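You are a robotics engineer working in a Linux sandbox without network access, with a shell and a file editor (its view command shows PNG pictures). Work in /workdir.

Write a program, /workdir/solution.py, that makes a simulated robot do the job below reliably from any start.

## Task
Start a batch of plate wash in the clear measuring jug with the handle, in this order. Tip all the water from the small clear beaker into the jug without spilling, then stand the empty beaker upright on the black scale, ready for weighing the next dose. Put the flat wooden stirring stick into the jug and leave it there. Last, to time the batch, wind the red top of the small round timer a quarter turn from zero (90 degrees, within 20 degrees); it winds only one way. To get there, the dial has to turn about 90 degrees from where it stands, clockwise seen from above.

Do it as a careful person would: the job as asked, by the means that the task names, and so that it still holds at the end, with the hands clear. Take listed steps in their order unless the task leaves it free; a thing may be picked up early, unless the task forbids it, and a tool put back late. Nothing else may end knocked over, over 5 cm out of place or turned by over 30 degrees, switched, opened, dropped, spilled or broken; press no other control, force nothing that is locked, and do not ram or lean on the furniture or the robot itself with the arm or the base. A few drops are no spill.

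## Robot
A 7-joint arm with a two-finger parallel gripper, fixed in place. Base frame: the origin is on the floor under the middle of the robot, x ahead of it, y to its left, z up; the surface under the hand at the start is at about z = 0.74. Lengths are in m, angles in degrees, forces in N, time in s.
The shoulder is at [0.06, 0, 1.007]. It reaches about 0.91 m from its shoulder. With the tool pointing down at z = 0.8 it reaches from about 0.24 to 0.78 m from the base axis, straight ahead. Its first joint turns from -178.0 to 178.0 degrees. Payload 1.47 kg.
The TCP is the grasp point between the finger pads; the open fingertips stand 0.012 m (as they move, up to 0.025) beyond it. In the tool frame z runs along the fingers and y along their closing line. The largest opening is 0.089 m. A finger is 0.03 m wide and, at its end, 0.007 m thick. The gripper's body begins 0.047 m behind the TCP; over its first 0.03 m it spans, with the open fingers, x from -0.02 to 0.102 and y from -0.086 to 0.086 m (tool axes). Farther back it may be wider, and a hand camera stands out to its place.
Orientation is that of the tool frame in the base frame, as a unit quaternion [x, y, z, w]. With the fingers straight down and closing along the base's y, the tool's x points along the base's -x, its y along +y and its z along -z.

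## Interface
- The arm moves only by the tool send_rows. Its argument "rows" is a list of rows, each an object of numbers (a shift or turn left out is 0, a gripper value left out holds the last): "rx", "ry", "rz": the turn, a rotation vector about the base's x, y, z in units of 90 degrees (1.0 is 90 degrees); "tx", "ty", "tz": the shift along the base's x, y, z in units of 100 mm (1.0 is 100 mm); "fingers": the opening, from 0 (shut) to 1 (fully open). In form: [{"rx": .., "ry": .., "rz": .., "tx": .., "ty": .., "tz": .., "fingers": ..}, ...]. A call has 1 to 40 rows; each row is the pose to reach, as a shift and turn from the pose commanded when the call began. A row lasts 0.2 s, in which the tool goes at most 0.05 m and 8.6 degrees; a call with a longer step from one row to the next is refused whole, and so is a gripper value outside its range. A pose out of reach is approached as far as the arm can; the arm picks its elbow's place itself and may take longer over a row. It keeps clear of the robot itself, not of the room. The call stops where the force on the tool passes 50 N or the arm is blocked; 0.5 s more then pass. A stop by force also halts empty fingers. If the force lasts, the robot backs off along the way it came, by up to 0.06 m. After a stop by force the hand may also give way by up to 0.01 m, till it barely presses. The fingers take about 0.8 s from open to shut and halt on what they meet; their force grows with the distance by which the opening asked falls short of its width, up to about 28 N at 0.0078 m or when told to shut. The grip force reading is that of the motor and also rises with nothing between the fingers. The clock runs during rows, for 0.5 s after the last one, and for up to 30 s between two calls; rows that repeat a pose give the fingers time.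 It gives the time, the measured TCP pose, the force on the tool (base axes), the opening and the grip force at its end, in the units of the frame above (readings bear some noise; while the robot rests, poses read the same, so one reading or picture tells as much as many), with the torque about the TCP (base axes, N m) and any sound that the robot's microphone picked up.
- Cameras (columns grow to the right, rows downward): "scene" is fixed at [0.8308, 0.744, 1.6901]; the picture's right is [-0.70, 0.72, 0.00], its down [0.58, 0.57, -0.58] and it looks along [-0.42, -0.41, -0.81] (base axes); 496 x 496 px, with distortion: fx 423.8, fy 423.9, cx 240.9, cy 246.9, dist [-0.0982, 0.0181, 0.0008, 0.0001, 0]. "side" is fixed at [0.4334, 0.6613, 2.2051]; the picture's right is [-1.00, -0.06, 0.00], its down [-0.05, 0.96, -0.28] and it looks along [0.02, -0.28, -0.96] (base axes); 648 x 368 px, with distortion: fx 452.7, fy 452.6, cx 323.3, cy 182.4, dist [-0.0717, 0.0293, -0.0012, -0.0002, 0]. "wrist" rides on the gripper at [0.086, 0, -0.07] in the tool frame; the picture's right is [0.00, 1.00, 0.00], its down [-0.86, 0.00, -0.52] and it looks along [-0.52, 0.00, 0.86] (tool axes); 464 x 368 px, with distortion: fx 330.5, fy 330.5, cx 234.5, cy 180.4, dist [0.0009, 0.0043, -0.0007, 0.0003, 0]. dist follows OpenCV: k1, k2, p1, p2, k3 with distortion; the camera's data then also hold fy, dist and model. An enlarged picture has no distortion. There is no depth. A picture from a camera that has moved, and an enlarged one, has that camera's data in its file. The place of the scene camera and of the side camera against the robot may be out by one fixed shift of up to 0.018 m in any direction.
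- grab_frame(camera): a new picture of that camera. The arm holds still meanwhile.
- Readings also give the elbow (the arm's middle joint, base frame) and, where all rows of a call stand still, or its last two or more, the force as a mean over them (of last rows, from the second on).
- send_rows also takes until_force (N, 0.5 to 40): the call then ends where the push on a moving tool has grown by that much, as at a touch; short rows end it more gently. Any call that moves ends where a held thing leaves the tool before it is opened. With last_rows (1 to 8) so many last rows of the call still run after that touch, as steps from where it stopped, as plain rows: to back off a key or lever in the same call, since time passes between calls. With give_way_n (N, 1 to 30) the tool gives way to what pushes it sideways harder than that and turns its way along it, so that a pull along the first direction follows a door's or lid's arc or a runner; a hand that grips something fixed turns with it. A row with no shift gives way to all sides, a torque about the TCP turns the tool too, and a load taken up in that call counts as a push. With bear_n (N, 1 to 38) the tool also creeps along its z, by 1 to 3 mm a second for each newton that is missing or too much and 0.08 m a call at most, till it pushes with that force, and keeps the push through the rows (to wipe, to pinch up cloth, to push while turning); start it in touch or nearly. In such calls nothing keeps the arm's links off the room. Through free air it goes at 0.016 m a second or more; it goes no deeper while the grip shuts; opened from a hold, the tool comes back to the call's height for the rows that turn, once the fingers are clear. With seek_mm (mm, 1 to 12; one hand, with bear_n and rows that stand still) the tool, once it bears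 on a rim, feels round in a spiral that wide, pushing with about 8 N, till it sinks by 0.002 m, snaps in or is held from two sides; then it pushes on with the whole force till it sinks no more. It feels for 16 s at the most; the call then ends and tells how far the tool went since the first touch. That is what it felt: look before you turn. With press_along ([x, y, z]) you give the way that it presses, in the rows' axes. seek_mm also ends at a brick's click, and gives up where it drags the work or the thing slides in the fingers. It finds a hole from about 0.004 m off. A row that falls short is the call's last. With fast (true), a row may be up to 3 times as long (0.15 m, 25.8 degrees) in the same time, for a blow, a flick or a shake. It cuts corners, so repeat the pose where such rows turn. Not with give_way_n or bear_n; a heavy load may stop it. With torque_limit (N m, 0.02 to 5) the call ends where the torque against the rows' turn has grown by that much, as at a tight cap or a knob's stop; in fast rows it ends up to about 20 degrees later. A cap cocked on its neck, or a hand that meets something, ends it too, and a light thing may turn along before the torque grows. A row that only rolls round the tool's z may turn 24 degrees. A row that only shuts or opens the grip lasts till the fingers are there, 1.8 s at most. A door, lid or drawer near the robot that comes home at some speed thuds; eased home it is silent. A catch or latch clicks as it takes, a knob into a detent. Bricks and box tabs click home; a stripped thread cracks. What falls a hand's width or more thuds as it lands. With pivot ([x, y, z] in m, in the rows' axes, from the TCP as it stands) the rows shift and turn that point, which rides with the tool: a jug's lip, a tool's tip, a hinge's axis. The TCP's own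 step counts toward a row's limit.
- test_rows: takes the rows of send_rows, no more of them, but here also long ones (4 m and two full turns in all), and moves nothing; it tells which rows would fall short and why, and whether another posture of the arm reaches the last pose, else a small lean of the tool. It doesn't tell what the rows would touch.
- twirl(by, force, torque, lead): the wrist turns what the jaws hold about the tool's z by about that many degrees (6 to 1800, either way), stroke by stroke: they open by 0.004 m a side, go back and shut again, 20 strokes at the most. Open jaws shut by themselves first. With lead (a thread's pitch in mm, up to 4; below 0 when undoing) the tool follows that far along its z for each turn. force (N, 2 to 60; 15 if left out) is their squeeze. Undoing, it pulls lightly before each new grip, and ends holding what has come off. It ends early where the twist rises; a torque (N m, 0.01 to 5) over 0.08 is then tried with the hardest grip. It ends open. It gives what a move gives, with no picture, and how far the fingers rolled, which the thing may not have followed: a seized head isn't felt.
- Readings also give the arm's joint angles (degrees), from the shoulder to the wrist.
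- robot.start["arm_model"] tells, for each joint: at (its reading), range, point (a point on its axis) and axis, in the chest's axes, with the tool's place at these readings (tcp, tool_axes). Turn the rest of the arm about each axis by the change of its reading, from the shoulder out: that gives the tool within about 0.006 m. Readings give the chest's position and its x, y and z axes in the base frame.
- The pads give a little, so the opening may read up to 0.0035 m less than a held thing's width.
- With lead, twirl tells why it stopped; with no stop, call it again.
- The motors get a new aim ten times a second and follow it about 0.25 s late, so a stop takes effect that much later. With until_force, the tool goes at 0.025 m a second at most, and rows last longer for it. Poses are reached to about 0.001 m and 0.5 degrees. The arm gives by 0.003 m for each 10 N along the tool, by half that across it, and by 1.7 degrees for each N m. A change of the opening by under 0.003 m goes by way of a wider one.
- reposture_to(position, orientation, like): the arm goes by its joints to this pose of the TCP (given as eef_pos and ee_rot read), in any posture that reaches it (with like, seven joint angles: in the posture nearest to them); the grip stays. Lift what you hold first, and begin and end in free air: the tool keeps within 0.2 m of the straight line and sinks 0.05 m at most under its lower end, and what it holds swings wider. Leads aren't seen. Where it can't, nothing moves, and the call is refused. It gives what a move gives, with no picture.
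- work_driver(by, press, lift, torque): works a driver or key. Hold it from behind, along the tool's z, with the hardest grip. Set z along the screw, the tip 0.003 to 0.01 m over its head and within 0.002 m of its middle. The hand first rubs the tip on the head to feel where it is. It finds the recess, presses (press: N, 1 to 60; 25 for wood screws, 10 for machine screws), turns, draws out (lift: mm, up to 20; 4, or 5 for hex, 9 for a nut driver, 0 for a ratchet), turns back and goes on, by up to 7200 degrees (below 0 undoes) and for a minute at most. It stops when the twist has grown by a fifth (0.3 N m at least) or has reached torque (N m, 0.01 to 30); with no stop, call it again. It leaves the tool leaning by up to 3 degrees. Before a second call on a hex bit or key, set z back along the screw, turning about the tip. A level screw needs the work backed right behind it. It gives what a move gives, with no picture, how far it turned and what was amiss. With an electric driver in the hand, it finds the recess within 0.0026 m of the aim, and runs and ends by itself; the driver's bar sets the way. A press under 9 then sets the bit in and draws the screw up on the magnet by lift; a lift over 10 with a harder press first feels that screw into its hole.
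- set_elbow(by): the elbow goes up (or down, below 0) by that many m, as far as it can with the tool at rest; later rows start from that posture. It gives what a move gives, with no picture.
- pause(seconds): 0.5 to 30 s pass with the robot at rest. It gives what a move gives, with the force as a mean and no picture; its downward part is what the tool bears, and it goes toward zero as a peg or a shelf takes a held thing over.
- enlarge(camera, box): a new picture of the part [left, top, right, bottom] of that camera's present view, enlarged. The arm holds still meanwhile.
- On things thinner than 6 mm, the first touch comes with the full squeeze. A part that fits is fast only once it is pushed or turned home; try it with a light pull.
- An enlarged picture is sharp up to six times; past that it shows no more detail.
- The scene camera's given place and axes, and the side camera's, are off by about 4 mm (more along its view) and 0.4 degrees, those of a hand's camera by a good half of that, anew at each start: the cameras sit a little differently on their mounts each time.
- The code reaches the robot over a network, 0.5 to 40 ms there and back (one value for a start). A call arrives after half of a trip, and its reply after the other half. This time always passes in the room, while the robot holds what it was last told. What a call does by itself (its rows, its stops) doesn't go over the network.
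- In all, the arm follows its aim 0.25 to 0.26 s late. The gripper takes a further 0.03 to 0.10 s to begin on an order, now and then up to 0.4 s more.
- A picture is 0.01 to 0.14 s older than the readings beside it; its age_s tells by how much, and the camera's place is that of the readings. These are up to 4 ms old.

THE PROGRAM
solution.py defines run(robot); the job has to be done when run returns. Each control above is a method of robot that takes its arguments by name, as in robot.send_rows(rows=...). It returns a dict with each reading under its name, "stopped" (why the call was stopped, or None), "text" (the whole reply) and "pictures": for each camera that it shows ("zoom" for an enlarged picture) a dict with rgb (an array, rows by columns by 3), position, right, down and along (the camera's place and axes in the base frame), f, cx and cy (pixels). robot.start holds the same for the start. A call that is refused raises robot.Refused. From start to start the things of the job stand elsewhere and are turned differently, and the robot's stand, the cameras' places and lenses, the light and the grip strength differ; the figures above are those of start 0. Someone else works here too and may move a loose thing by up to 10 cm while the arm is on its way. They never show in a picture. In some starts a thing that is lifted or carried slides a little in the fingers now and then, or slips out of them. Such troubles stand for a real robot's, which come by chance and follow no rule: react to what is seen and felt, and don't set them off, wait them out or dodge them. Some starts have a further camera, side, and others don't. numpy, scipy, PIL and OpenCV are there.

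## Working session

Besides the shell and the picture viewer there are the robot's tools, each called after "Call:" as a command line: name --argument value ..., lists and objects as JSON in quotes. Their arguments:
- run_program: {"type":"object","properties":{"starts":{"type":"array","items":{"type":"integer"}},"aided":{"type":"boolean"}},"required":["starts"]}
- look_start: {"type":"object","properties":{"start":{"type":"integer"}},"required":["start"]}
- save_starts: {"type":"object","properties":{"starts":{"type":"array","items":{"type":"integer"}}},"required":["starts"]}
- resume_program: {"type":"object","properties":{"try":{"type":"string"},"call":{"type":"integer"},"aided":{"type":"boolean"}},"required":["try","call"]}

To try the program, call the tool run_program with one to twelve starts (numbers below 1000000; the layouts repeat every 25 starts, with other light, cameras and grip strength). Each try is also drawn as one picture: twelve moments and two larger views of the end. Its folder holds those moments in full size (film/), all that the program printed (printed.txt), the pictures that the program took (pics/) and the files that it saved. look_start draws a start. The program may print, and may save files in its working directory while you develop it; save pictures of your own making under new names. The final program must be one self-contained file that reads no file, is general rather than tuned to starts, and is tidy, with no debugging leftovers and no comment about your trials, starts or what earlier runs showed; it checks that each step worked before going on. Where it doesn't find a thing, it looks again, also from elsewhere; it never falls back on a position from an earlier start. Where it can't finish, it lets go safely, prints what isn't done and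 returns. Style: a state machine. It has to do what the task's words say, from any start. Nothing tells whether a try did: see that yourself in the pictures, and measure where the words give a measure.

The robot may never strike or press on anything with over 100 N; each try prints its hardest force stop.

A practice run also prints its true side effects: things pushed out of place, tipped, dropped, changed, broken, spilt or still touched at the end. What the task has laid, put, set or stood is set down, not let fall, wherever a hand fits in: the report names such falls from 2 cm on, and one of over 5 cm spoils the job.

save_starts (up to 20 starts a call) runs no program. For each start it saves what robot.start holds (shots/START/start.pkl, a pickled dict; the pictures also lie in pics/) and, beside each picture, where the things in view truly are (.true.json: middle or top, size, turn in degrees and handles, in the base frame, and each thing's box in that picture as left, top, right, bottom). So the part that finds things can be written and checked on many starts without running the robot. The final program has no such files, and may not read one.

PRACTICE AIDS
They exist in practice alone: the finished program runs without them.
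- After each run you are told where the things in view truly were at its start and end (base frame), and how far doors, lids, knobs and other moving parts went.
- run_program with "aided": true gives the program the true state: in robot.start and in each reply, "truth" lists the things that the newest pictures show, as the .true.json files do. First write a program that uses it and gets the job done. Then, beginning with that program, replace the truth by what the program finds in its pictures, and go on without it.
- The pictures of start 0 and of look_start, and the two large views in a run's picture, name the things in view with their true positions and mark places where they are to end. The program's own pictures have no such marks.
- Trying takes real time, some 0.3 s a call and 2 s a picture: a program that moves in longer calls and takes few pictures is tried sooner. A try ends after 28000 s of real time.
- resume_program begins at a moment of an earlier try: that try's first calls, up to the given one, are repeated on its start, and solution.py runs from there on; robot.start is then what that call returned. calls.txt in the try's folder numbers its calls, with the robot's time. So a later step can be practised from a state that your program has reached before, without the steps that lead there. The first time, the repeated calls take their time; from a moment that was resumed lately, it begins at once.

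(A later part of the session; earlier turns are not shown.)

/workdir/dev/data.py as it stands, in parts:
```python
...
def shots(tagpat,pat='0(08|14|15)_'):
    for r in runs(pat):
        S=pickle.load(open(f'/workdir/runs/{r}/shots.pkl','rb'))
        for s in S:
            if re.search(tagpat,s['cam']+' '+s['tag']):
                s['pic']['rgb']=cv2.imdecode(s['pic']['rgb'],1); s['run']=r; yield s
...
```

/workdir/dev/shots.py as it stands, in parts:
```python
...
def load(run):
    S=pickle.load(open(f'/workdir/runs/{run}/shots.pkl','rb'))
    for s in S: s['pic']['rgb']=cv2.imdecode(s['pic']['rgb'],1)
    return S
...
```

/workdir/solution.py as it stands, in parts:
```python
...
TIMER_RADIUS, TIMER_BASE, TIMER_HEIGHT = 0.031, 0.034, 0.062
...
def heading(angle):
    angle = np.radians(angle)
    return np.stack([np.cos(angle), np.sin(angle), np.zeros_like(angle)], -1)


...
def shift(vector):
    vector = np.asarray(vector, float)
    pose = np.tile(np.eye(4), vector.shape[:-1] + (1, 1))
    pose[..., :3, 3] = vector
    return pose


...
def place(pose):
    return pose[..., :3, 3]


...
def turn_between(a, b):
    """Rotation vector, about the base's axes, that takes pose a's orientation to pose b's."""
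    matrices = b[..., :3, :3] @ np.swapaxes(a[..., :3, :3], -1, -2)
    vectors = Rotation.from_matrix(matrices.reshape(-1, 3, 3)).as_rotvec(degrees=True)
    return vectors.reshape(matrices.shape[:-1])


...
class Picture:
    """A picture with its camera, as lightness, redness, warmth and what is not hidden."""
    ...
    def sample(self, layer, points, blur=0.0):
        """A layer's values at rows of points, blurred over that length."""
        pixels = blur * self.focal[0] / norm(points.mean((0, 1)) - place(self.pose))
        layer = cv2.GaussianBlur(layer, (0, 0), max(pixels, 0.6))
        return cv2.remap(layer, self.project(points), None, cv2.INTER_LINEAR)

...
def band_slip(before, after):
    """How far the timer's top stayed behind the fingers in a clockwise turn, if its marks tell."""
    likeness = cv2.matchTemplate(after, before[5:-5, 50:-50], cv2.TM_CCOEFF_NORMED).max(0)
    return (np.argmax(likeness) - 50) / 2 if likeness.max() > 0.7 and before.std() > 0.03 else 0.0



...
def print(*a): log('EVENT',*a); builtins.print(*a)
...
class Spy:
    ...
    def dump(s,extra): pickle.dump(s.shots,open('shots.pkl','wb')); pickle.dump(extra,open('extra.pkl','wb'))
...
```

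```bash
cd /workdir && cat src/40_sight.py
```

```text
# ---------------------------------------------------------------- matching outlines to pictures

FAINT = {"edge": 0.002, "lighter": 0.02, "redder": 0.05}    # slopes that hardly count, by look
DOUBT = 0.25                                # what a stretch of outline costs where it should show


class Picture:
    """A picture with its camera, as lightness, redness, warmth and what is not hidden."""

    def __init__(self, data, correction):
        self.pose = shift(data["position"])
        self.pose[:3, :3] = np.column_stack([data["right"], data["down"], data["along"]])
        self.pose = self.pose @ shift(correction)
        self.focal = np.array([data["f"], data.get("fy", data["f"])])
        self.middle = np.array([data["cx"], data["cy"]])
        self.lens = np.array(data.get("dist", np.zeros(5)))
        red, green, blue = np.moveaxis(data["rgb"].astype(np.float32), -1, 0)
        self.light = np.log(0.3 * red + 0.5 * green + 0.2 * blue + 25)
        self.redness = (red - np.maximum(green, blue)) / (red + 40)
        self.warmth = np.log((red + green + 50) / (2 * blue + 50))
        self.shown = np.zeros_like(red)
        self.shown[2:-2, 2:-2] = 1

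    def project(self, points):
        seen = (points - place(self.pose)) @ self.pose[:3, :3]
        flat = seen[..., :2] / np.maximum(seen[..., 2:], 1e-3)
        square = np.minimum(np.sum(flat ** 2, -1, keepdims=True), 1.5)
        pixels = self.middle + self.focal * flat * (1 + square * (self.lens[0] + square * self.lens[1]))
        return np.clip(pixels, -9999, 9999).astype(np.float32)

    def without_fingers(self, opening):
        corners = np.array([(x, opening / 2 + out, finger_reach(opening) - back)
                            for x in (-PAD_HALF_WIDTH, PAD_HALF_WIDTH)
                            for out, back in ((-0.001, 0), (0.01, 0), (-0.001, 0.06), (0.035, 0.06))])
        for side in (-1, 1):
            pixels = self.project(apply(self.pose @ inverse(HAND_CAMERA), corners * [1, side, 1]))
            cv2.fillConvexPoly(self.shown, cv2.convexHull(pixels.astype(np.int32)), 0)
        return self

    def without_balls(self, balls):
        radii = balls[:, 3] * self.focal[0] / norm(balls[:, :3] - place(self.pose))
        for (column, row), radius in zip(self.project(balls[:, :3]), radii):
            cv2.circle(self.shown, (round(column), round(row)), round(radius), 0, -1)
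        return self

    def sample(self, layer, points, blur=0.0):
        """A layer's values at rows of points, blurred over that length."""
        pixels = blur * self.focal[0] / norm(points.mean((0, 1)) - place(self.pose))
        layer = cv2.GaussianBlur(layer, (0, 0), max(pixels, 0.6))
        return cv2.remap(layer, self.project(points), None, cv2.INTER_LINEAR)

    def edges(self, grid, step, look):
        """Direction and clearness of the edges on a grid of points, and where the grid is shown.

        For edges of either sign the direction's angle is doubled, so that both signs agree.
        """
        shown = cv2.erode(np.float32(self.sample(self.shown, grid, 0.45 * step) > 0.98), np.ones((3, 3)))
        if not shown.any():
            return shown, shown
        values = self.sample(self.redness if look == "redder" else self.light, grid, 0.45 * step)
        slope = (cv2.Scharr(values, -1, 1, 0) + 1j * cv2.Scharr(values, -1, 0, 1)) * shown / 32
        size = np.abs(slope)
        faint = 2 * np.median(size[shown > 0]) + FAINT[look]
        if look == "edge":
            slope, size = (ndimage.gaussian_filter(part, 1) for part in (slope ** 2 / (size + 1e-9), size))
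        return slope * shown / np.hypot(cv2.dilate(size, np.ones((5, 5))), faint), shown


@dataclass
class Outline:
    """A level curve on a thing, as x + iy, and how the picture changes across it from right to left."""
    points: np.ndarray
    height: float
    look: str                               # "lighter", "redder" or any "edge"
    weight: float

    def stencil(self, yaw, step, size):
        """The curve's normals and its length, drawn round the corner of a square array."""
        points = self.points * np.exp(1j * np.radians(yaw)) / step
        middles, normals = (points[1:] + points[:-1]) / 2, np.diff(points) * 1j
        length = np.abs(normals) + 1e-9
        normals = (normals / length) ** (2 if self.look == "edge" else 1)
        cells = np.round(middles + np.array([1, 1j, -1, -1j])[:, None] * (0.25 + 0.25j))
        cells = (cells.imag % size * size + cells.real % size).astype(int).ravel()
        weights = self.weight * length / length.sum() / 4
        real, imag, share = (np.bincount(cells, np.tile(value * weights, 4), size ** 2).reshape(size, size)
                             for value in (normals.real, normals.imag, 1))
        return np.complex64(real + 1j * imag), np.float32(share)


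@dataclass
class Shape:
    """A thing's outlines, the yaws to try roughly and then finely, and the quality that tells it."""
    outlines: list
    yaws: np.ndarray
    fine_yaws: np.ndarray
    quality: float


@dataclass
class Match:
    score: float                            # the edges found along the outlines, less the doubt
    seen: float                             # the share of the outlines that the pictures show
    pose: np.ndarray

    @property
    def quality(self):
        return self.score / max(self.seen, 0.05) + DOUBT

    @property
    def thing(self):
        return Thing(place(self.pose), np.degrees(np.arctan2(self.pose[1, 0], self.pose[0, 0])))


def ring(radius, spout=0.0, spout_width=1.0):
    angle = np.linspace(-180, 180, 361)
    bulge = spout * np.maximum(1 - (180 - np.abs(angle)) / spout_width, 0) ** 1.5
    return (radius + bulge) * np.exp(1j * np.radians(angle))


def polyline(*corners):
    return np.concatenate([np.linspace(a, b, int(abs(b - a) / 0.001)) for a, b in zip(corners, corners[1:])])


def oblong(left, right, half):
    side = 1j * half
    return polyline(left - side, right - side, right + side, left + side, left - side)


JUG_RIM = [Outline(ring(0.059, 0.016, 48), JUG_HEIGHT, "edge", 0.45),
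           Outline(polyline(0.062 - 0.0105j, 0.097 - 0.0105j, 0.097 + 0.0105j, 0.062 + 0.0105j),
                   0.125, "edge", 0.2)]
FILLED_JUG = Shape(JUG_RIM + [Outline(ring(0.05), 0.031, "edge", 0.35)],
                   np.arange(-180, 180, 12.0), np.arange(-12, 13, 3.0), 0.40)
SHAPES = {
    "beaker": Shape([Outline(ring(0.034, 0.004, 22), BEAKER_HEIGHT, "edge", 0.75),
                     Outline(ring(0.033), 0.003, "edge", 0.25)],
                    np.zeros(1), np.arange(-180, 180, 15.0), 0.40),
    "jug": replace(FILLED_JUG, outlines=JUG_RIM + [Outline(ring(0.0495), 0.017, "lighter", 0.35)]),
    "scale": Shape([Outline(oblong(*SCALE_SIDES), SCALE_HEIGHT, "edge", 0.7),
                    Outline(oblong(-0.116, -0.092, 0.03), SCALE_HEIGHT, "lighter", 0.3)],
                   np.arange(-180, 180, 5.0), np.arange(-4, 5, 1.0), 0.48),
    "stick": Shape([Outline(oblong(-STICK_LENGTH / 2, STICK_LENGTH / 2, STICK_WIDTH / 2), 0.004, "lighter", 0.85)]
                   + [Outline(end * (STICK_LENGTH / 2 + polyline(-0.01j, 0.01j)), 0.004, "lighter", 0.075)
                      for end in (-1, 1)],
                   np.arange(-90, 90, 3.0), np.arange(-3, 3.1, 0.5), 0.75),
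    "timer": Shape([Outline(ring(TIMER_RADIUS), 0.052, "redder", 1.0)], np.zeros(1), np.zeros(1), 0.36),
}


def scan(pictures, outlines, frame, distance, yaws, step, count=1):
    """The best matches of outlines over a frame's plane, within a distance of its origin."""
    span = round(distance / step)
    reach = span + int(max(np.abs(outline.points).max() for outline in outlines) / step) + 2
    size = fft.next_fast_len(2 * reach + 1)
    ticks = (np.arange(size) - reach) * step
    grid = apply(frame, np.dstack(np.meshgrid(ticks, ticks, [0.0])))
    spectra = {}
    for height, look in {(outline.height, outline.look) for outline in outlines}:
        maps = [picture.edges(grid + height * frame[:3, 2], step, look) for picture in pictures]
        edges, shown = (sum(parts) for parts in zip(*maps))
        spectra[height, look] = fft.fft2(np.complex64([edges / np.maximum(shown, 1), np.minimum(shown, 1)]))
    window = slice(reach - span, reach + span + 1)
    scores, seen = np.zeros((2, len(yaws), 2 * span + 1, 2 * span + 1), np.float32)
    for i, yaw in enumerate(yaws):
        product = sum(spectra[outline.height, outline.look] * fft.fft2(outline.stencil(yaw, step, size)).conj()
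                      for outline in outlines)
        found, seen[i] = fft.ifft2(product).real[:, window, window]
        scores[i] = found - DOUBT * seen[i]
    offsets = np.dstack(np.meshgrid(ticks[window], ticks[window], [0.0]))
    best = scores.max(0) - 0.01 * norm(offsets) / distance
    rows, columns = np.nonzero(best == cv2.dilate(best, np.ones((round(0.05 / step) | 1,) * 2)))
    matches = []
    for row, column in sorted(zip(rows, columns), key=lambda cell: -best[cell])[:count]:
        i = np.argmax(scores[:, row, column])
        pose = frame @ shift(offsets[row, column]) @ turn(Z, yaws[i])
        matches.append(Match(scores[i, row, column], seen[i, row, column], pose))
    return matches


def search(pictures, shape, frame, distance, count=3):
    """Like scan, first roughly and then to the millimetre; the best match comes first."""
    rough = scan(pictures, shape.outlines, frame, distance, shape.yaws, 0.003, count)
    matches = [scan(pictures, shape.outlines, match.pose, 0.006, shape.fine_yaws, 0.001)[0] for match in rough]
    return sorted(matches, key=lambda match: -match.score)


# ---------------------------------------------------------------- seeing

FINGER_EDGES = np.array([[(15, 53.3, -7), (15, 52.7, 9)], [(15, 51.7, 11), (15, 47.7, 11)],
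                         [(12, 44.5, 9.8), (-11, 44.5, 9.7)], [(-13.2, 44.5, 7), (-13.2, 44.5, -12)]]) / 1000
WORK_AREA = shift([0.45, 0.0, TABLE]), 0.85     # its middle, and how far it goes from there
NEARBY = 0.13                                   # how far round its expected place a thing is sought
IN_PLACE = 0.015                                # a thing seen this near to that place has not moved


class Sight:
    """Finds things in the cameras' pictures."""

    def __init__(self, robot, hand, things):
        self.robot, self.hand, self.things = robot, hand, things
        self.fixed = {name: data for name, data in robot.start["pictures"].items() if name != "wrist"}
        self.corrections = {name: np.zeros(3) for name in robot.start["pictures"]}
        self.shapes = dict(SHAPES)

    def grab(self, camera):
        return self.robot.grab_frame(camera=camera)["pictures"][camera]

    def hand_picture(self, data=None):
        return Picture(data or self.grab("wrist"), self.corrections["wrist"]).without_fingers(self.hand.opening)

    def fixed_picture(self, camera, data=None):
        hand = self.hand
        robot = np.vstack([moved_balls(hand.pose, hand_balls(hand.opening)), hand.kinematics.arm_balls(hand.joints)])
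        return Picture(data or self.grab(camera), self.corrections[camera]).without_balls(robot)

    def close_ups(self, point):
        """Pictures of the space round a point from each camera that has it in view, taken as needed."""
        for camera, data in self.fixed.items():
            picture = Picture(data, self.corrections[camera])
            half = 0.22 * picture.focal[0] / norm(point - place(picture.pose))
            corners = picture.project(point) + [[-half], [half]]
            box = np.clip(corners, 0, picture.light.shape[::-1]).astype(int)
            if np.diff(box, axis=0).min() > half:
                reply = self.robot.enlarge(camera=camera, box=box.ravel().tolist())
                yield self.fixed_picture(camera, reply["pictures"]["zoom"])
        yield self.hand_picture()

    def align_hand_camera(self, shots):
        """Finds how far the hand camera is off its given place, from the open fingers in its pictures."""
        picture = Picture(dict(shots[0], rgb=np.mean([data["rgb"] for data in shots], 0)), np.zeros(3))
        points = np.linspace(FINGER_EDGES[:, 0], FINGER_EDGES[:, 1], 8, axis=1)
        points = apply(inverse(HAND_CAMERA), np.concatenate([points, points[:, ::-1] * [1, -1, 1]]))
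        outward = np.cross(points, np.gradient(points, axis=1))
        points, outward = points.reshape(-1, 3), (0.0004 * outward / norm(outward)[..., None]).reshape(-1, 3)
        correction = np.zeros(3)
        for step in (0.001, 0.0002):
            tried = correction + np.column_stack(combinations(*[np.arange(-9, 10) * step] * 3))
            outside, inside = (picture.sample(picture.light, apply(picture.pose, points + side - tried[:, None]))
                               for side in (outward, -outward))
            contrast = (outside - inside).mean(-1)
            correction = tried[np.argmax(contrast)]
        if contrast.max() > 0.15:
            self.corrections["wrist"] = correction

    def align_fixed_cameras(self):
        """Finds how far the fixed cameras are off, from the things that the hand camera has measured."""
        for camera, data in self.fixed.items():
            picture = Picture(data, np.zeros(3))
            rates, errors = [0.05 * np.eye(3)], [np.zeros(3)]
            for name, thing in self.things.items():
                match = search([picture], replace(self.shapes[name], yaws=np.zeros(1)), thing.pose, 0.04, 1)[0]
                if match.score > 0.12:
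                    ray = thing.foot - place(picture.pose)
                    rates.append((np.eye(3) - np.outer(ray / ray[2], Z)) @ picture.pose[:3, :3])
                    errors.append(thing.foot - place(match.pose))
            self.corrections[camera] = np.linalg.lstsq(np.vstack(rates), np.concatenate(errors), rcond=None)[0]

    def footing(self, name, point):
        """The point at the height at which that thing would rest there: on the table or on the scale."""
        height = TABLE
        if name != "scale" and "scale" in self.things:
            x, y, _ = apply(inverse(self.things["scale"].pose), point[None])[0]
            left, right, half = SCALE_SIDES
            height += SCALE_HEIGHT * (left < x < right and abs(y) < half)
        return np.append(point[:2], height)

    def has_room(self, name, match):
        """Whether a match lies on the table before the robot, and not inside another round thing."""
        point = place(match.pose)
        others = {other: self.things[other] for other in {"jug", "timer"} & set(self.things) - {name}}
        return (0.22 < norm((point - SHOULDER)[:2]) < 1.0 and abs(bearing(point)) < 105
                and gaps(np.append(point, 0.0), posts_of(others)) > 0.008)

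    def candidates(self, name, pictures, witnesses):
        """Places where the pictures suggest a thing, first those that other cameras' pictures support."""
        def support(match):
            shape = replace(self.shapes[name], yaws=np.zeros(1))
            return match.score + sum(search([other], shape, match.pose, 0.035, 1)[0].score for other in witnesses)

        matches = [match for match in search(pictures, self.shapes[name], *WORK_AREA, 6)
                   if match.score > 0.05 and self.has_room(name, match)]
        return [place(match.pose) for match in sorted(matches, key=support, reverse=True)[:3]]

    def spot(self, name, point):
        """The thing, if the hand camera sees most of it near a point."""
        shape = self.shapes[name]
        matches = search([self.hand_picture()], shape, shift(self.footing(name, point)), NEARBY)
        match = next((match for match in matches if self.has_room(name, match)), None)
        return match.thing if match and match.quality > shape.quality and match.seen > 0.6 else None

    def track(self, name, picture):
        """The match of a thing at its known place, or one nearby that is clearly better."""
        known, shape = self.things[name].pose, self.shapes[name]
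        here = scan([picture], shape.outlines, known, 0.01, shape.fine_yaws, 0.001)[0]
        best = search([picture], replace(shape, yaws=shape.yaws[np.abs(shape.yaws) < 50]), known, NEARBY)[0]
        return best if best.score > max(here.score + 0.07, 0.07) else here

    def has_moved(self, name):
        """Whether a thing is clearly seen away from its known place; the new place is then noted."""
        foot = self.things[name].foot
        for picture in self.close_ups(foot + 0.05 * Z):
            match = self.track(name, picture)
            if norm(place(match.pose) - foot) > IN_PLACE:
                self.things[name] = match.thing
                return True
            if match.score > 0.1:
                break
        return False

    def beaker_grip(self, grip, spout, slide):
        """The grip as it is now: between the pads the beaker can tilt, and slide down by that much."""
        picture = Picture(self.grab("wrist"), self.corrections["wrist"])
        pads = self.hand.pose @ inverse(grip) @ shift(-BEAKER_GRIP_DEPTH * Z)
        tilt, rise = combinations(np.arange(-12, 13, 3), np.arange(-slide, 0.005, 0.002))
        frames = pads @ turn(Y, tilt) @ shift((rise[:, None] + BEAKER_GRIP_DEPTH - BEAKER_HEIGHT) * Z)
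        matches = [scan([picture], SHAPES["beaker"].outlines, frame, 0.012, [spout + 180.0], 0.001)[0]
                   for frame in frames]
        match = matches[np.argmax([match.score for match in matches] - np.abs(tilt) / 200 - np.abs(rise) * 2)]
        if match.quality < 0.38:
            return grip
        return inverse(match.pose @ turn(Z, -spout - 180.0) @ shift(BEAKER_HEIGHT * Z)) @ self.hand.pose

    def leaning_stick(self):
        """The stick, if the hand camera sees a light or brown bar from the jug's floor to over its rim."""
        picture, jug = self.hand_picture(), self.things["jug"]
        azimuth, skew, back = combinations(np.arange(0, 360, 3), np.arange(-75, 76, 7.5), [0.02, 0.04])
        foot = jug.foot - back[:, None] * heading(azimuth + skew) + 0.01 * Z
        rim = jug.foot + (JUG_RADIUS - 0.004) * heading(azimuth) + JUG_HEIGHT * Z
        bar = np.linspace(foot, rim + 0.25 * (rim - foot), 18, axis=1)[:, 2:]
        across = np.cross(bar - place(picture.pose), (rim - foot)[:, None])
        across *= 0.019 / norm(across)[..., None]
        middle, left, right = (np.array([picture.sample(layer, bar + side * across, 0.001)
                                         for layer in (picture.light, 3 * picture.warmth)]) for side in (0, -1, 1))
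        contrast = np.percentile((middle - np.maximum(left, right)).max(0), 30, axis=-1)
        return Thing(jug.foot, azimuth[np.argmax(contrast)]) if contrast.max() > 0.12 else None

    def timer_band(self, timer):
        """The band of marks on the timer's top that faces the hand camera, a column for each half degree."""
        picture = self.hand_picture()
        towards = place(picture.pose) - timer.foot
        angle = np.degrees(np.arctan2(towards[1], towards[0])) + np.arange(-45, 45.1, 0.5)
        heights = TIMER_BASE + np.arange(0.002, 0.016, 0.0005)[:, None, None]
        band = picture.sample(picture.light, timer.foot + TIMER_RADIUS * heading(angle) + heights * Z)
        return band - ndimage.gaussian_filter1d(band, 10)


def band_slip(before, after):
    """How far the timer's top stayed behind the fingers in a clockwise turn, if its marks tell."""
    likeness = cv2.matchTemplate(after, before[5:-5, 50:-50], cv2.TM_CCOEFF_NORMED).max(0)
    return (np.argmax(likeness) - 50) / 2 if likeness.max() > 0.7 and before.std() > 0.03 else 0.0
```

```bash
cd /workdir && cat dev/spy.py && tail -40 runs/033_start42/log.txt && cat runs/033_start42/printed.txt && tail -25 runs/033_start42/calls.txt && ls dev
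```

```text
import pickle, builtins, time
LOG=open('log.txt','w')
def log(*a): builtins.print(*a,file=LOG,flush=True)
def print(*a): log('EVENT',*a); builtins.print(*a)
def true_things(truth):
    out={}
    for t in truth:
        n=t['name']
        if n=='lab beaker': p=np.array(t['centre'])+.002*heading(t['yaw']); p[2]=t['foot_top_z'][0]; out['beaker']=Thing(p,t['yaw'])
        if n=='measuring jug': p=np.array(t['centre'])-.0135*heading(t['yaw']); p[2]=.74; out['jug']=Thing(p,t['yaw'])
        if n=='bench scale pan': p=np.array(t['top']); p[2]=.74; out['scale']=Thing(p,t['yaw']+90)
        if n=='stirring stick': p=np.array(t['centre']); p[2]=t['foot_top_z'][0]; out['stick']=Thing(p,t['yaw'])
        if n=='dial': p=np.array(t['centre']); p[2]=.74; out['timer']=Thing(p,0.)
    return out
class Spy:
    def __init__(s,robot):
        s.r=robot; s.start=robot.start; s.Refused=robot.Refused; s.truth={t['name']:t for t in robot.start.get('truth',[])}; s.last=robot.start; s.n=0; s.shots=[]; s.tag='start'
        s.keep(robot.start)
    def keep(s,r):
        for cam,p in r.get('pictures',{}).items():
            p=dict(p); p['rgb']=cv2.imencode('.png',p['rgb'])[1]
            s.shots.append(dict(tag=s.tag,cam=cam,n=s.n,pic=p,truth=dict(s.truth),reading={k:v for k,v in s.last.items() if k not in('pictures','truth','text')}))
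    def __getattr__(s,name):
        def f(**k):
            try: r=getattr(s.r,name)(**k)
            except s.Refused as e: log('   REFUSED',name,e); raise
            s.n+=1
            if 'eef_pos' in r:
                s.last=r
                log('  ',s.n,name[:5],r['time_s'],r['eef_pos'],r.get('mean force',r['contact_force']),r['wrist_torque'],r['grip_width'],r['gripper_force'],np.round(r['joint angles']).astype(int).tolist(),
                      'likeerr %.0f'%np.abs(np.array(k['like'])-r['joint angles']).max() if 'like' in k else '',r['stopped'] or '',r.get('sound',''))
            for t in r.get('truth',[]):
                o=s.truth.get(t['name']); key='centre' if 'centre' in t else 'top'
                if o and key in t and norm(np.array(t[key])-o[key])>.004 and norm(np.array(t[key])-s.last['eef_pos'])>(.13 if 'stick' in t['name'] else .06): print('MOVED',s.n,t['name'],o[key],t[key],o.get('yaw'),t.get('yaw'),t.get('tilt'))
                s.truth[t['name']]=t
            if name=='enlarge': r['pictures']['zoom']['of']=k['camera']
            s.keep(r)
            return r
        return f
    def dump(s,extra): pickle.dump(s.shots,open('shots.pkl','wb')); pickle.dump(extra,open('extra.pkl','wb'))
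def run(robot):
    spy=Spy(robot); job=Job(spy); G=globals(); stack=[]
    def truth(name): return true_things(spy.truth.values()).get(name)
    def off(name,pose):
        T=truth(name)
        if T is None: return ''
        dy=wrap(np.degrees(np.arctan2(pose[1,0],pose[0,0]))-T.yaw)
        return '%s %.0f'%(((place(pose)-T.foot)*1000).round().astype(int).tolist(),wrap(2*dy)/2 if name=='stick' else dy)
    def hook(obj,name,after=None):
        f=getattr(obj,name)
        def w(*a,**k):
            stack.append(name+(' '+a[0] if a and isinstance(a[0],str) else '')); spy.tag='/'.join(stack); t0=time.process_time()
            if len(stack)==1: log('STATE',name)
            try: r=f(*a,**k)
            finally: tag=spy.tag='/'.join(stack); stack.pop()
            if after: log('     >',tag,after(r,*a),'%.1fs'%(time.process_time()-t0))
            return r
        w.__name__=name; setattr(obj,name,w)
    for n in 'survey take_beaker pour stand check_beaker take_stick put_stick check_stick wind recover put_back give_up find close_in look_round'.split(): hook(job,n)
    hook(job.sight,'spot',lambda r,name,*a: r and off(name,r.pose))
    hook(job.sight,'track',lambda m,name,*a: 's %.2f seen %.2f q %.2f %s'%(m.score,m.seen,m.quality,off(name,m.pose)))
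    hook(job.sight,'has_moved',lambda r,name: (r,off(name,job.things[name].pose)))
    hook(job.sight,'candidates',lambda r,name,*a: [off(name,shift(p)) for p in r])
    hook(job.sight,'leaning_stick',lambda r: r and r.yaw)
    hook(job.sight,'timer_band',lambda r,*a: spy.truth.get('dial',{}).get('now'))
    hook(job.sight,'align_fixed_cameras',lambda r: {k:(v*1000).round(1).tolist() for k,v in job.sight.corrections.items()})
    def bg(r,grip,spout,slide):
        rim=job.hand.pose@inverse(r); t=spy.truth.get('lab beaker'); d=r@inverse(grip)
        return 'change %s %s err %s tilt %.0f/%s'%((place(d)*1000).round(),turn_between(np.eye(4),d).round(),t and ((place(rim@shift([0,0,-.0475]))-t['centre'])*1000).round(),np.degrees(np.arccos(min(rim[2,2],1))),t and t['tilt'])
    hook(job.sight,'beaker_grip',bg)
    for n in 'take_beaker pour stand take_stick lean wind'.split(): hook(job.planner,n,lambda r,*a: r and 'cost %.2f'%r.cost)
    s0=G['search']
    def search(pictures,shape,frame,distance,count=3):
        r=s0(pictures,shape,frame,distance,count)
        if distance==.13 and 'spot' in spy.tag: log('        search',' | '.join('s %.2f seen %.2f q %.2f d %.0f'%(m.score,m.seen,m.quality,1000*norm(place(m.pose)-place(frame))) for m in r[:2]))
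        return r
    G['search']=search
    try: job.run()
    finally: log('wound',job.wound); spy.dump(dict(corrections=job.sight.corrections))
     > wind/find timer/spot timer [1, -1, 0] 0 0.1s
     > wind/wind cost 2.11 0.8s
   122 repos 263.9 [0.7475, 0.2327, 1.0196] [-0.1, 0.7, -0.5] [0.03, 0.01, 0.02] 0.089 0.0 [-21, 39, 44, 82, 24, 40, -72] likeerr 2  
     > wind/close_in timer/track timer s 0.57 seen 1.00 q 0.82 [0, -1, 0] 0 0.0s
   124 send_ 272.1 [0.8129, 0.2557, 0.8442] [-0.2, 0.2, 0.9] [0.0, -0.03, -0.01] 0.089 0.0 [-9, 66, 38, 61, 18, 35, -78]   
     > wind/close_in timer/track timer s 0.60 seen 1.00 q 0.85 [0, -1, 0] 0 0.0s
   126 send_ 274.7 [0.8238, 0.2801, 0.8019] [-0.6, -0.4, 0.4] [-0.01, 0.02, -0.02] 0.089 0.1 [-3, 75, 37, 50, 16, 36, -78]   
     > wind/close_in timer/track timer s 0.48 seen 0.81 q 0.84 [0, 0, 0] 0 0.0s
   128 send_ 276.4 [0.8239, 0.2799, 0.8024] [-0.1, 0.06, 0.05] [0.01, 0.02, 0.01] 0.0621 27.6 [-3, 75, 37, 50, 16, 36, -78]   
     > wind/timer_band 0.0 0.0s
   130 send_ 277.8 [0.8257, 0.2802, 0.8024] [-3.19, -0.6, 8.25] [0.07, 0.19, 0.01] 0.0621 28.0 [-3, 76, 37, 48, 16, 36, -78]   
   131 send_ 281.5 [0.8222, 0.2908, 0.8034] [3.2, -0.2, 14.4] [-0.04, -0.2, -0.01] 0.0621 28.1 [54, 91, -73, 48, 38, 38, 56]   
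     > wind/timer_band 89.4 0.0s
   133 send_ 283.1 [0.8222, 0.2909, 0.8035] [-0.07, 0.02, -0.24] [0.02, 0.0, 0.01] 0.0891 0.1 [54, 91, -73, 49, 38, 38, 56]   
   134 send_ 285.2 [0.7846, 0.3035, 0.8404] [-0.1, -0.2, -0.7] [0.0, 0.0, 0.01] 0.0891 0.1 [65, 84, -72, 64, 38, 37, 52]   
   135 send_ 287.3 [0.7232, 0.2789, 0.9998] [-0.1, 0.1, 0.0] [0.01, 0.02, 0.0] 0.0891 0.0 [81, 67, -82, 84, 37, 41, 40]   
   136 send_ 288.0 [0.7234, 0.2789, 0.9994] [-0.06, -0.34, 0.08] [0.01, 0.03, -0.01] 0.0891 0.1 [81, 67, -82, 84, 37, 42, 40]   
STATE wind
   137 repos 289.7 [0.7411, 0.2065, 0.8851] [-0.5, 0.1, -0.2] [0.02, 0.02, 0.01] 0.0891 0.1 [50, 45, -40, 85, 16, 36, 21] likeerr 2  
   138 repos 291.2 [0.7421, 0.2548, 1.0559] [-0.5, 0.2, 0.0] [-0.01, 0.02, 0.03] 0.0891 0.1 [20, 24, 0, 86, 0, 31, 0] likeerr 0  
        search s 0.54 seen 1.00 q 0.79 d 3 | s -0.15 seen 1.00 q 0.10 d 158
     > wind/find timer/spot timer [0, -1, 0] 0 0.1s
     > wind/wind cost 0.94 0.5s
   140 repos 293.0 [0.7453, 0.2518, 1.0193] [0.0, 0.3, -0.2] [-0.01, 0.0, -0.01] 0.0891 0.0 [18, 30, 1, 78, 8, 42, -15] likeerr 1  
     > wind/close_in timer/track timer s 0.57 seen 1.00 q 0.82 [1, -1, 0] 0 0.1s
   142 send_ 300.9 [0.8148, 0.2765, 0.8529] [-0.1, 0.1, -0.1] [0.01, 0.04, -0.03] 0.0891 0.1 [18, 58, 2, 59, 7, 33, -16]   
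     > wind/close_in timer/track timer s 0.55 seen 1.00 q 0.80 [0, 0, 0] 0 0.1s
   144 send_ 303.8 [0.8293, 0.2869, 0.8035] [0.5, -1.0, 1.0] [-0.03, 0.0, -0.01] 0.0891 0.1 [19, 69, 2, 48, 7, 34, -15]   
     > wind/close_in timer/track timer s 0.47 seen 0.82 q 0.83 [0, 0, 0] 0 0.1s
   146 send_ 305.7 [0.8292, 0.287, 0.8034] [-0.13, 0.05, 0.36] [-0.01, -0.03, 0.03] 0.0619 27.3 [19, 69, 2, 48, 7, 34, -15]   
     > wind/timer_band 87.0 0.0s
   148 send_ 307.1 [0.8309, 0.2871, 0.8034] [-3.06, -0.66, 7.79] [-0.05, 0.18, -0.03] 0.0619 27.7 [19, 69, 2, 47, 7, 34, -15]   
   149 send_ 308.6 [0.8318, 0.2878, 0.8036] [-1.8, -0.2, 12.6] [-0.03, 0.11, 0.01] 0.0619 28.1 [26, 70, -10, 48, 6, 33, 10]   
     > wind/timer_band 103.6 0.0s
   151 send_ 310.2 [0.8316, 0.2876, 0.8036] [0.1, -0.1, -0.07] [-0.01, -0.02, -0.02] 0.0888 0.1 [26, 69, -10, 48, 6, 33, 10]   
   152 send_ 312.3 [0.8045, 0.2816, 0.8526] [-0.2, 0.0, -0.8] [-0.03, 0.01, -0.02] 0.0888 0.1 [28, 56, -11, 64, 5, 31, 10]   
   153 send_ 314.4 [0.7388, 0.2556, 0.9996] [0.3, -0.5, -0.7] [0.02, -0.03, 0.03] 0.0888 0.1 [32, 30, -14, 82, 2, 38, 10]   
   154 send_ 315.1 [0.7391, 0.2557, 0.9999] [-0.2, 0.35, 0.02] [0.01, -0.02, 0.05] 0.0888 0.1 [32, 31, -14, 82, 2, 38, 10]   
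EVENT The job is done.
wound 91.748342981673
FAULT high grip
MOVED 30 lab beaker [0.58, 0.299, 0.787] [0.587, 0.289, 0.787] 58.0 60.0 0
take_beaker: a move ended early (stopped in row 11: the held thing left the tool; the commanded pose is now the measured one)
The job is done.
130 277.8 s send_rows
131 281.5 s send_rows
132 281.5 s grab_frame
133 283.1 s send_rows
134 285.2 s send_rows
135 287.3 s send_rows
136 288.0 s send_rows
137 289.7 s reposture_to
138 291.2 s reposture_to
139 291.2 s grab_frame
140 293.0 s reposture_to
141 293.0 s grab_frame
142 300.9 s send_rows
143 300.9 s grab_frame
144 303.8 s send_rows
145 303.8 s grab_frame
146 305.7 s send_rows
147 305.8 s grab_frame
148 307.1 s send_rows
149 308.6 s send_rows
150 308.6 s grab_frame
151 310.2 s send_rows
152 312.3 s send_rows
153 314.4 s send_rows
154 315.1 s send_rows
base0.py
build.sh
build0.sh
calib.pkl
calib.py
calib2.py
corr.pkl
cycle.py
cycle_stick.py
data.py
exp1.py
exp2.py
faults.py
faults2.py
fing.py
gripview.py
job0.py
kin_test.py
lib.py
m.png
m1.png
m2.png
m3.png
margins.py
maskview.py
meanview.py
meas.py
mont.py
o1.txt
o2.txt
ortho_all.py
plan_test.py
plan_test2.py
shots.py
show.py
spy.py
src_old
stub_sight.py
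summ.py
t_beak.py
t_bias.py
t_bottle.py
t_close.py
t_held.py
t_hold.py
t_jug.py
t_lean.py
t_moved.py
t_survey.py
tb.py
```

```bash
cd /workdir && cat src/20_plan.py | sed -n '/def wind/,$p' && cat src/30_hand.py
```

```text
    def wind(self, angle):
        """A grip on the timer's top that can turn it by that angle, or by an even part of it."""
        timer, posts = self.things["timer"], self.posts("timer")
        offset, pitch, parts = combinations(np.arange(-120, 121, 15), [90, 75, 60, 50, 40], [1, 2])
        stroke = angle / parts
        ahead = np.interp(pitch, [45, 65, 80, 90], [0.001, 0.006, 0.012, PAD_HALF_WIDTH])
        grip = (shift(-ahead[:, None] * X) @ pointing(0 * pitch, pitch)
                @ shift([PAD_HALF_WIDTH, 0, -finger_reach(2 * TIMER_RADIUS)]))
        start = bearing(timer.foot) + offset + stroke / 2
        azimuth = start[:, None] - stroke[:, None] * np.linspace(0, 1, 13)
        turning = shift(timer.foot + (TIMER_BASE + 0.003) * Z) @ turn(Z, azimuth) @ grip[:, None]
        near, away = (backed(turning[:, i], 0.035, 0.02) for i in (0, -1))
        hover, clear = (raised(pose, TABLE + 0.28) for pose in (near, away))
        path = chain(hover[:, None], line(hover, near, 6), turning, line(turning[:, -1], away, 2),
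                     line(away, clear, 6))
        cost = hand_cost(path, FULL_OPENING, posts) + (90 - pitch) / 40 + 1.2 * (parts - 1) + np.abs(offset) / 300
        cost, entry, _, index = self.entries(path, cost, posts)
        return best_of(cost, entry, hover=hover[index], near=near[index], grasp=turning[index, 0],
                       stroke=stroke[index])


# ---------------------------------------------------------------- moving

class Trouble(Exception):
    """A step did not work; the message says what was seen or felt."""


class Hand:
    """Moves the tool and keeps the newest readings."""

    def __init__(self, robot):
        self.robot = robot
        self.kinematics = Kinematics(robot.start)
        self.note(robot.start)

    def note(self, reply, aim=None):
        self.reply = reply
        self.joints = np.array(reply["joint angles"], float)
        self.opening = reply["grip_width"]
        self.pose = shift(reply["eef_pos"])
        self.pose[:3, :3] = Rotation.from_quat(reply["ee_rot"]).as_matrix()
        self.aim = aim if aim is not None and self.miss(aim) < 0.005 else self.pose

    def miss(self, poses):
        """How far the tool is from poses; a degree counts as 2 mm."""
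        return np.maximum(norm(place(poses) - place(self.pose)), 0.002 * norm(turn_between(poses, self.pose)))

    def rows(self, poses):
        values = np.column_stack([(place(poses) - place(self.aim)) * 10, turn_between(self.aim, poses) / 90])
        return [dict(zip(("tx", "ty", "tz", "rx", "ry", "rz"), row)) for row in values.tolist()]

    def follow(self, path, speed=0.15, spin=30.0, **options):
        """Goes through the poses with a soft start and stop; tells whether it got to the end."""
        path = chain(self.aim[None], path)
        rows = np.maximum(norm(np.diff(place(path), axis=0)) / speed,
                          norm(turn_between(path[:-1], path[1:])) / spin) / 0.2
        marks = np.concatenate([[0], np.cumsum(rows + 1e-6)])
        calls = int(np.ceil(marks[-1] / 36))
        for call in range(calls):
            count = int(np.ceil(marks[-1] / calls)) + 2
            pace = np.minimum(np.minimum(np.arange(1, count + 1), np.arange(count, 0, -1)), 3)
            along = (call + np.cumsum(pace) / pace.sum()) * marks[-1] / calls
            at = np.interp(along, marks, np.arange(len(path)))
            before = np.minimum(at.astype(int), len(path) - 2)
            poses = blend(path[before], path[before + 1], at - before)
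            reply = self.robot.send_rows(rows=self.rows(poses), **options)
            self.note(reply, None if reply["stopped"] else poses[-1])
            if reply["stopped"] or self.miss(poses[-1]) > 0.012:
                return False
        return True

    def go(self, *poses, **options):
        """Like follow, for moves that have to get to their end."""
        path = chain(*(np.reshape(pose, (-1, 4, 4)) for pose in poses))
        if not self.follow(path, **options):
            raise Trouble(f"a move ended early ({self.reply['stopped']})")

    def retrace(self, path):
        """Goes back to the start of a path from wherever on it the tool stands."""
        self.go(path[np.argmin(self.miss(path))::-1])

    def lower(self, depth, force):
        """Sinks till it touches something; tells whether it did."""
        arrived = self.follow((shift(-depth * Z) @ self.aim)[None], speed=0.012, until_force=force)
        return not arrived

    def fingers(self, opening):
        self.note(self.robot.send_rows(rows=[{"fingers": opening / FULL_OPENING}]), self.aim)

    def is_shut(self):
        return self.reply["gripper_force"] > 8 or self.opening < 0.005

    def holds(self, width):
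        return self.is_shut() and abs(self.opening - width) < 0.006

    def weight(self, seconds=2.0):
        self.note(self.robot.pause(seconds=seconds), self.aim)
        return -self.reply["mean force"][2]

    def travel(self, goal, posts):
        """Goes to a posture, by way of a high one where things stand between; tells whether it could."""
        def high(joints):
            return np.array([bearing(place(self.kinematics.forward(joints)[0])), 0, 0, 90, 0, 70, joints[6]])

        def cost(trail):
            poses = self.kinematics.forward(trail)[0][3:-3]
            return (hand_cost(poses, self.opening, posts) + len(trail) / 60
                    + np.minimum(self.kinematics.arm_cost(trail[3:-3], posts), 10))

        start = self.joints
        ways = [[], [(high(start) + high(goal)) / 2], [high(start)], [high(goal)], [high(start), high(goal)]]
        trails = [np.vstack([np.linspace(a, b, 21) for a, b in zip([start] + way, way + [goal])])
                  for way in ways]
        costs = np.array([cost(trail) for trail in trails])
        for trail in [trails[i] for i in cheapest(costs, 5)] or trails[-1:]:
            try:
                for leg in trail.reshape(-1, 21, 7):
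                    self.reposture(leg)
                return True
            except self.robot.Refused:
                if norm(self.joints - start) > 1:
                    break
        return False

    def reposture(self, trail):
        """Follows a straight line of postures, in parts where the tool would swing wide."""
        poses = self.kinematics.forward(trail)[0]
        places = place(poses)
        swing = norm(places - np.linspace(places[0], places[-1], len(trail))).max()
        if len(trail) > 3 and (swing > 0.1 or places[:, 2].min() < places[[0, -1], 2].min() - 0.03):
            self.reposture(trail[:len(trail) // 2 + 1])
            self.reposture(trail[len(trail) // 2:])
        elif np.abs(trail[-1] - self.joints).max() > 0.3:
            quaternion = Rotation.from_matrix(poses[-1, :3, :3]).as_quat()
            self.note(self.robot.reposture_to(position=places[-1].tolist(), orientation=quaternion.tolist(),
                                              like=trail[-1].tolist()), poses[-1])
            if self.reply["stopped"]:
                raise Trouble(f"a move ended early ({self.reply['stopped']})")
```

```bash
cd /workdir && export OPENBLAS_NUM_THREADS=1 && sh dev/build.sh && cat dev/build.sh && cat > dev/t_band.py <<'EOF'
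import sys,glob,pickle; sys.path.insert(0,'.')
import numpy as np, cv2
from solution import *
def band(s,corr,foot):
    p=dict(s['pic']); p['rgb']=cv2.imdecode(p['rgb'],1)
    picture=Picture(p,corr)
    towards=place(picture.pose)-foot
    angle=np.degrees(np.arctan2(towards[1],towards[0]))+np.arange(-45,45.1,.5)
    heights=TIMER_BASE+np.arange(.002,.016,.0005)[:,None,None]
    b=picture.sample(picture.light,foot+TIMER_RADIUS*heading(angle)+heights*Z)
    return b-ndimage.gaussian_filter1d(b,10),p['rgb']
def pose(r):
    P=shift(r['eef_pos']); P[:3,:3]=Rotation.from_quat(r['ee_rot']).as_matrix(); return P
out=[]
for d in sorted(glob.glob('runs/0[23]*_start*')):
    try: shots=pickle.load(open(d+'/shots.pkl','rb')); corr=pickle.load(open(d+'/extra.pkl','rb'))['corrections']['wrist']
    except Exception as e: continue
    ss=[s for s in shots if s['tag'].endswith('timer_band') and s['cam']=='wrist']
    for a,b in zip(ss[::2],ss[1::2]):
        if 'dial' not in a['truth']: continue
        foot=np.array(a['truth']['dial']['centre']); foot[2]=.74
        A,ia=band(a,corr,foot); B,ib=band(b,corr,foot)
        hand=-turn_between(pose(a['reading']),pose(b['reading']))[2]
        true=b['truth']['dial']['now']-a['truth']['dial']['now']
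        L=cv2.matchTemplate(B,A[5:-5,50:-50],cv2.TM_CCOEFF_NORMED).max(0)
        pk=[(round((i-50)/2,1),round(float(L[i]),2)) for i in range(1,100) if L[i]>=L[i-1] and L[i]>L[i+1] and L[i]>.5]
        pitch=np.degrees(np.arcsin(-pose(a['reading'])[2,2]))
        print(d[5:],'pitch %.0f hand %.1f true %.1f slip %.1f est %.1f std %.3f'%(pitch,hand,true,hand-true,band_slip(A,B),A.std()),pk)
        out.append((d,A,B,ia,ib,hand-true))
pickle.dump(out,open('/tmp/bands.pkl','wb'))
EOF
python dev/t_band.py
```

```text
1449 solution.py
cd /workdir; cat src/00_head.py src/10_arm.py src/20_plan.py src/30_hand.py src/40_sight.py src/50_job.py > solution.py
[ "$1" = spy ] && cat dev/spy.py >> solution.py
python3 -m py_compile solution.py; rm -rf __pycache__; wc -l solution.py
026_start21 pitch 90 hand 46.1 true 42.5 slip 3.6 est 0.0 std 0.125 []
026_start21 pitch 90 hand 45.3 true 45.2 slip 0.1 est 0.0 std 0.134 []
026_start22 pitch 90 hand 45.9 true 45.8 slip 0.1 est 0.0 std 0.079 [(-19.0, 0.55), (-13.0, 0.55), (0.0, 0.97)]
026_start22 pitch 90 hand 45.7 true 45.5 slip 0.2 est 0.0 std 0.104 [(0.0, 0.98)]
026_start23 pitch 90 hand 45.5 true 45.4 slip 0.1 est 0.0 std 0.126 [(0.0, 0.94)]
026_start23 pitch 90 hand 45.5 true 42.7 slip 2.8 est 0.0 std 0.136 [(2.0, 0.62)]
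026_start24 pitch 90 hand 45.8 true 45.8 slip 0.0 est 0.5 std 0.106 [(0.5, 0.94)]
026_start24 pitch 90 hand 45.0 true 40.9 slip 4.1 est 0.5 std 0.109 [(0.5, 0.76)]
033_start26 pitch 75 hand 91.7 true 91.2 slip 0.5 est 0.0 std 0.060 []
033_start28 pitch 90 hand 91.8 true 89.8 slip 2.0 est 2.0 std 0.098 [(2.0, 0.94)]
033_start30 pitch 90 hand 91.7 true 91.3 slip 0.4 est 1.0 std 0.097 [(1.0, 0.92), (20.0, 0.5)]
033_start37 pitch 90 hand 91.6 true 90.3 slip 1.3 est 0.0 std 0.114 [(3.5, 0.65)]
033_start42 pitch 40 hand 91.2 true 89.4 slip 1.8 est 0.0 std 0.547 [(17.5, 0.53)]
033_start42 pitch 60 hand 18.1 true 16.6 slip 1.5 est 0.0 std 0.044 []
033_start46 pitch 90 hand 91.8 true 89.0 slip 2.8 est 0.0 std 0.096 [(2.0, 0.66)]
```

```bash
cd /workdir && export OPENBLAS_NUM_THREADS=1 && python - <<'EOF'
import pickle,cv2,numpy as np
out=pickle.load(open('/tmp/bands.pkl','rb'))
rows=[]
for i in (12,13,8,0):
    d,A,B,ia,ib,s=out[i]
    f=lambda b: cv2.resize(cv2.cvtColor(np.uint8(np.clip(128+b*250,0,255)),cv2.COLOR_GRAY2BGR),(464,140),interpolation=cv2.INTER_NEAREST)
    mid=np.vstack([f(A),np.zeros((88,464,3),np.uint8),f(B)])
    rows.append(np.hstack([ia[...,::-1],ib[...,::-1],mid]))
cv2.imwrite('dev/m.png',np.vstack(rows))
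EOF
```

```text
(no output)
```

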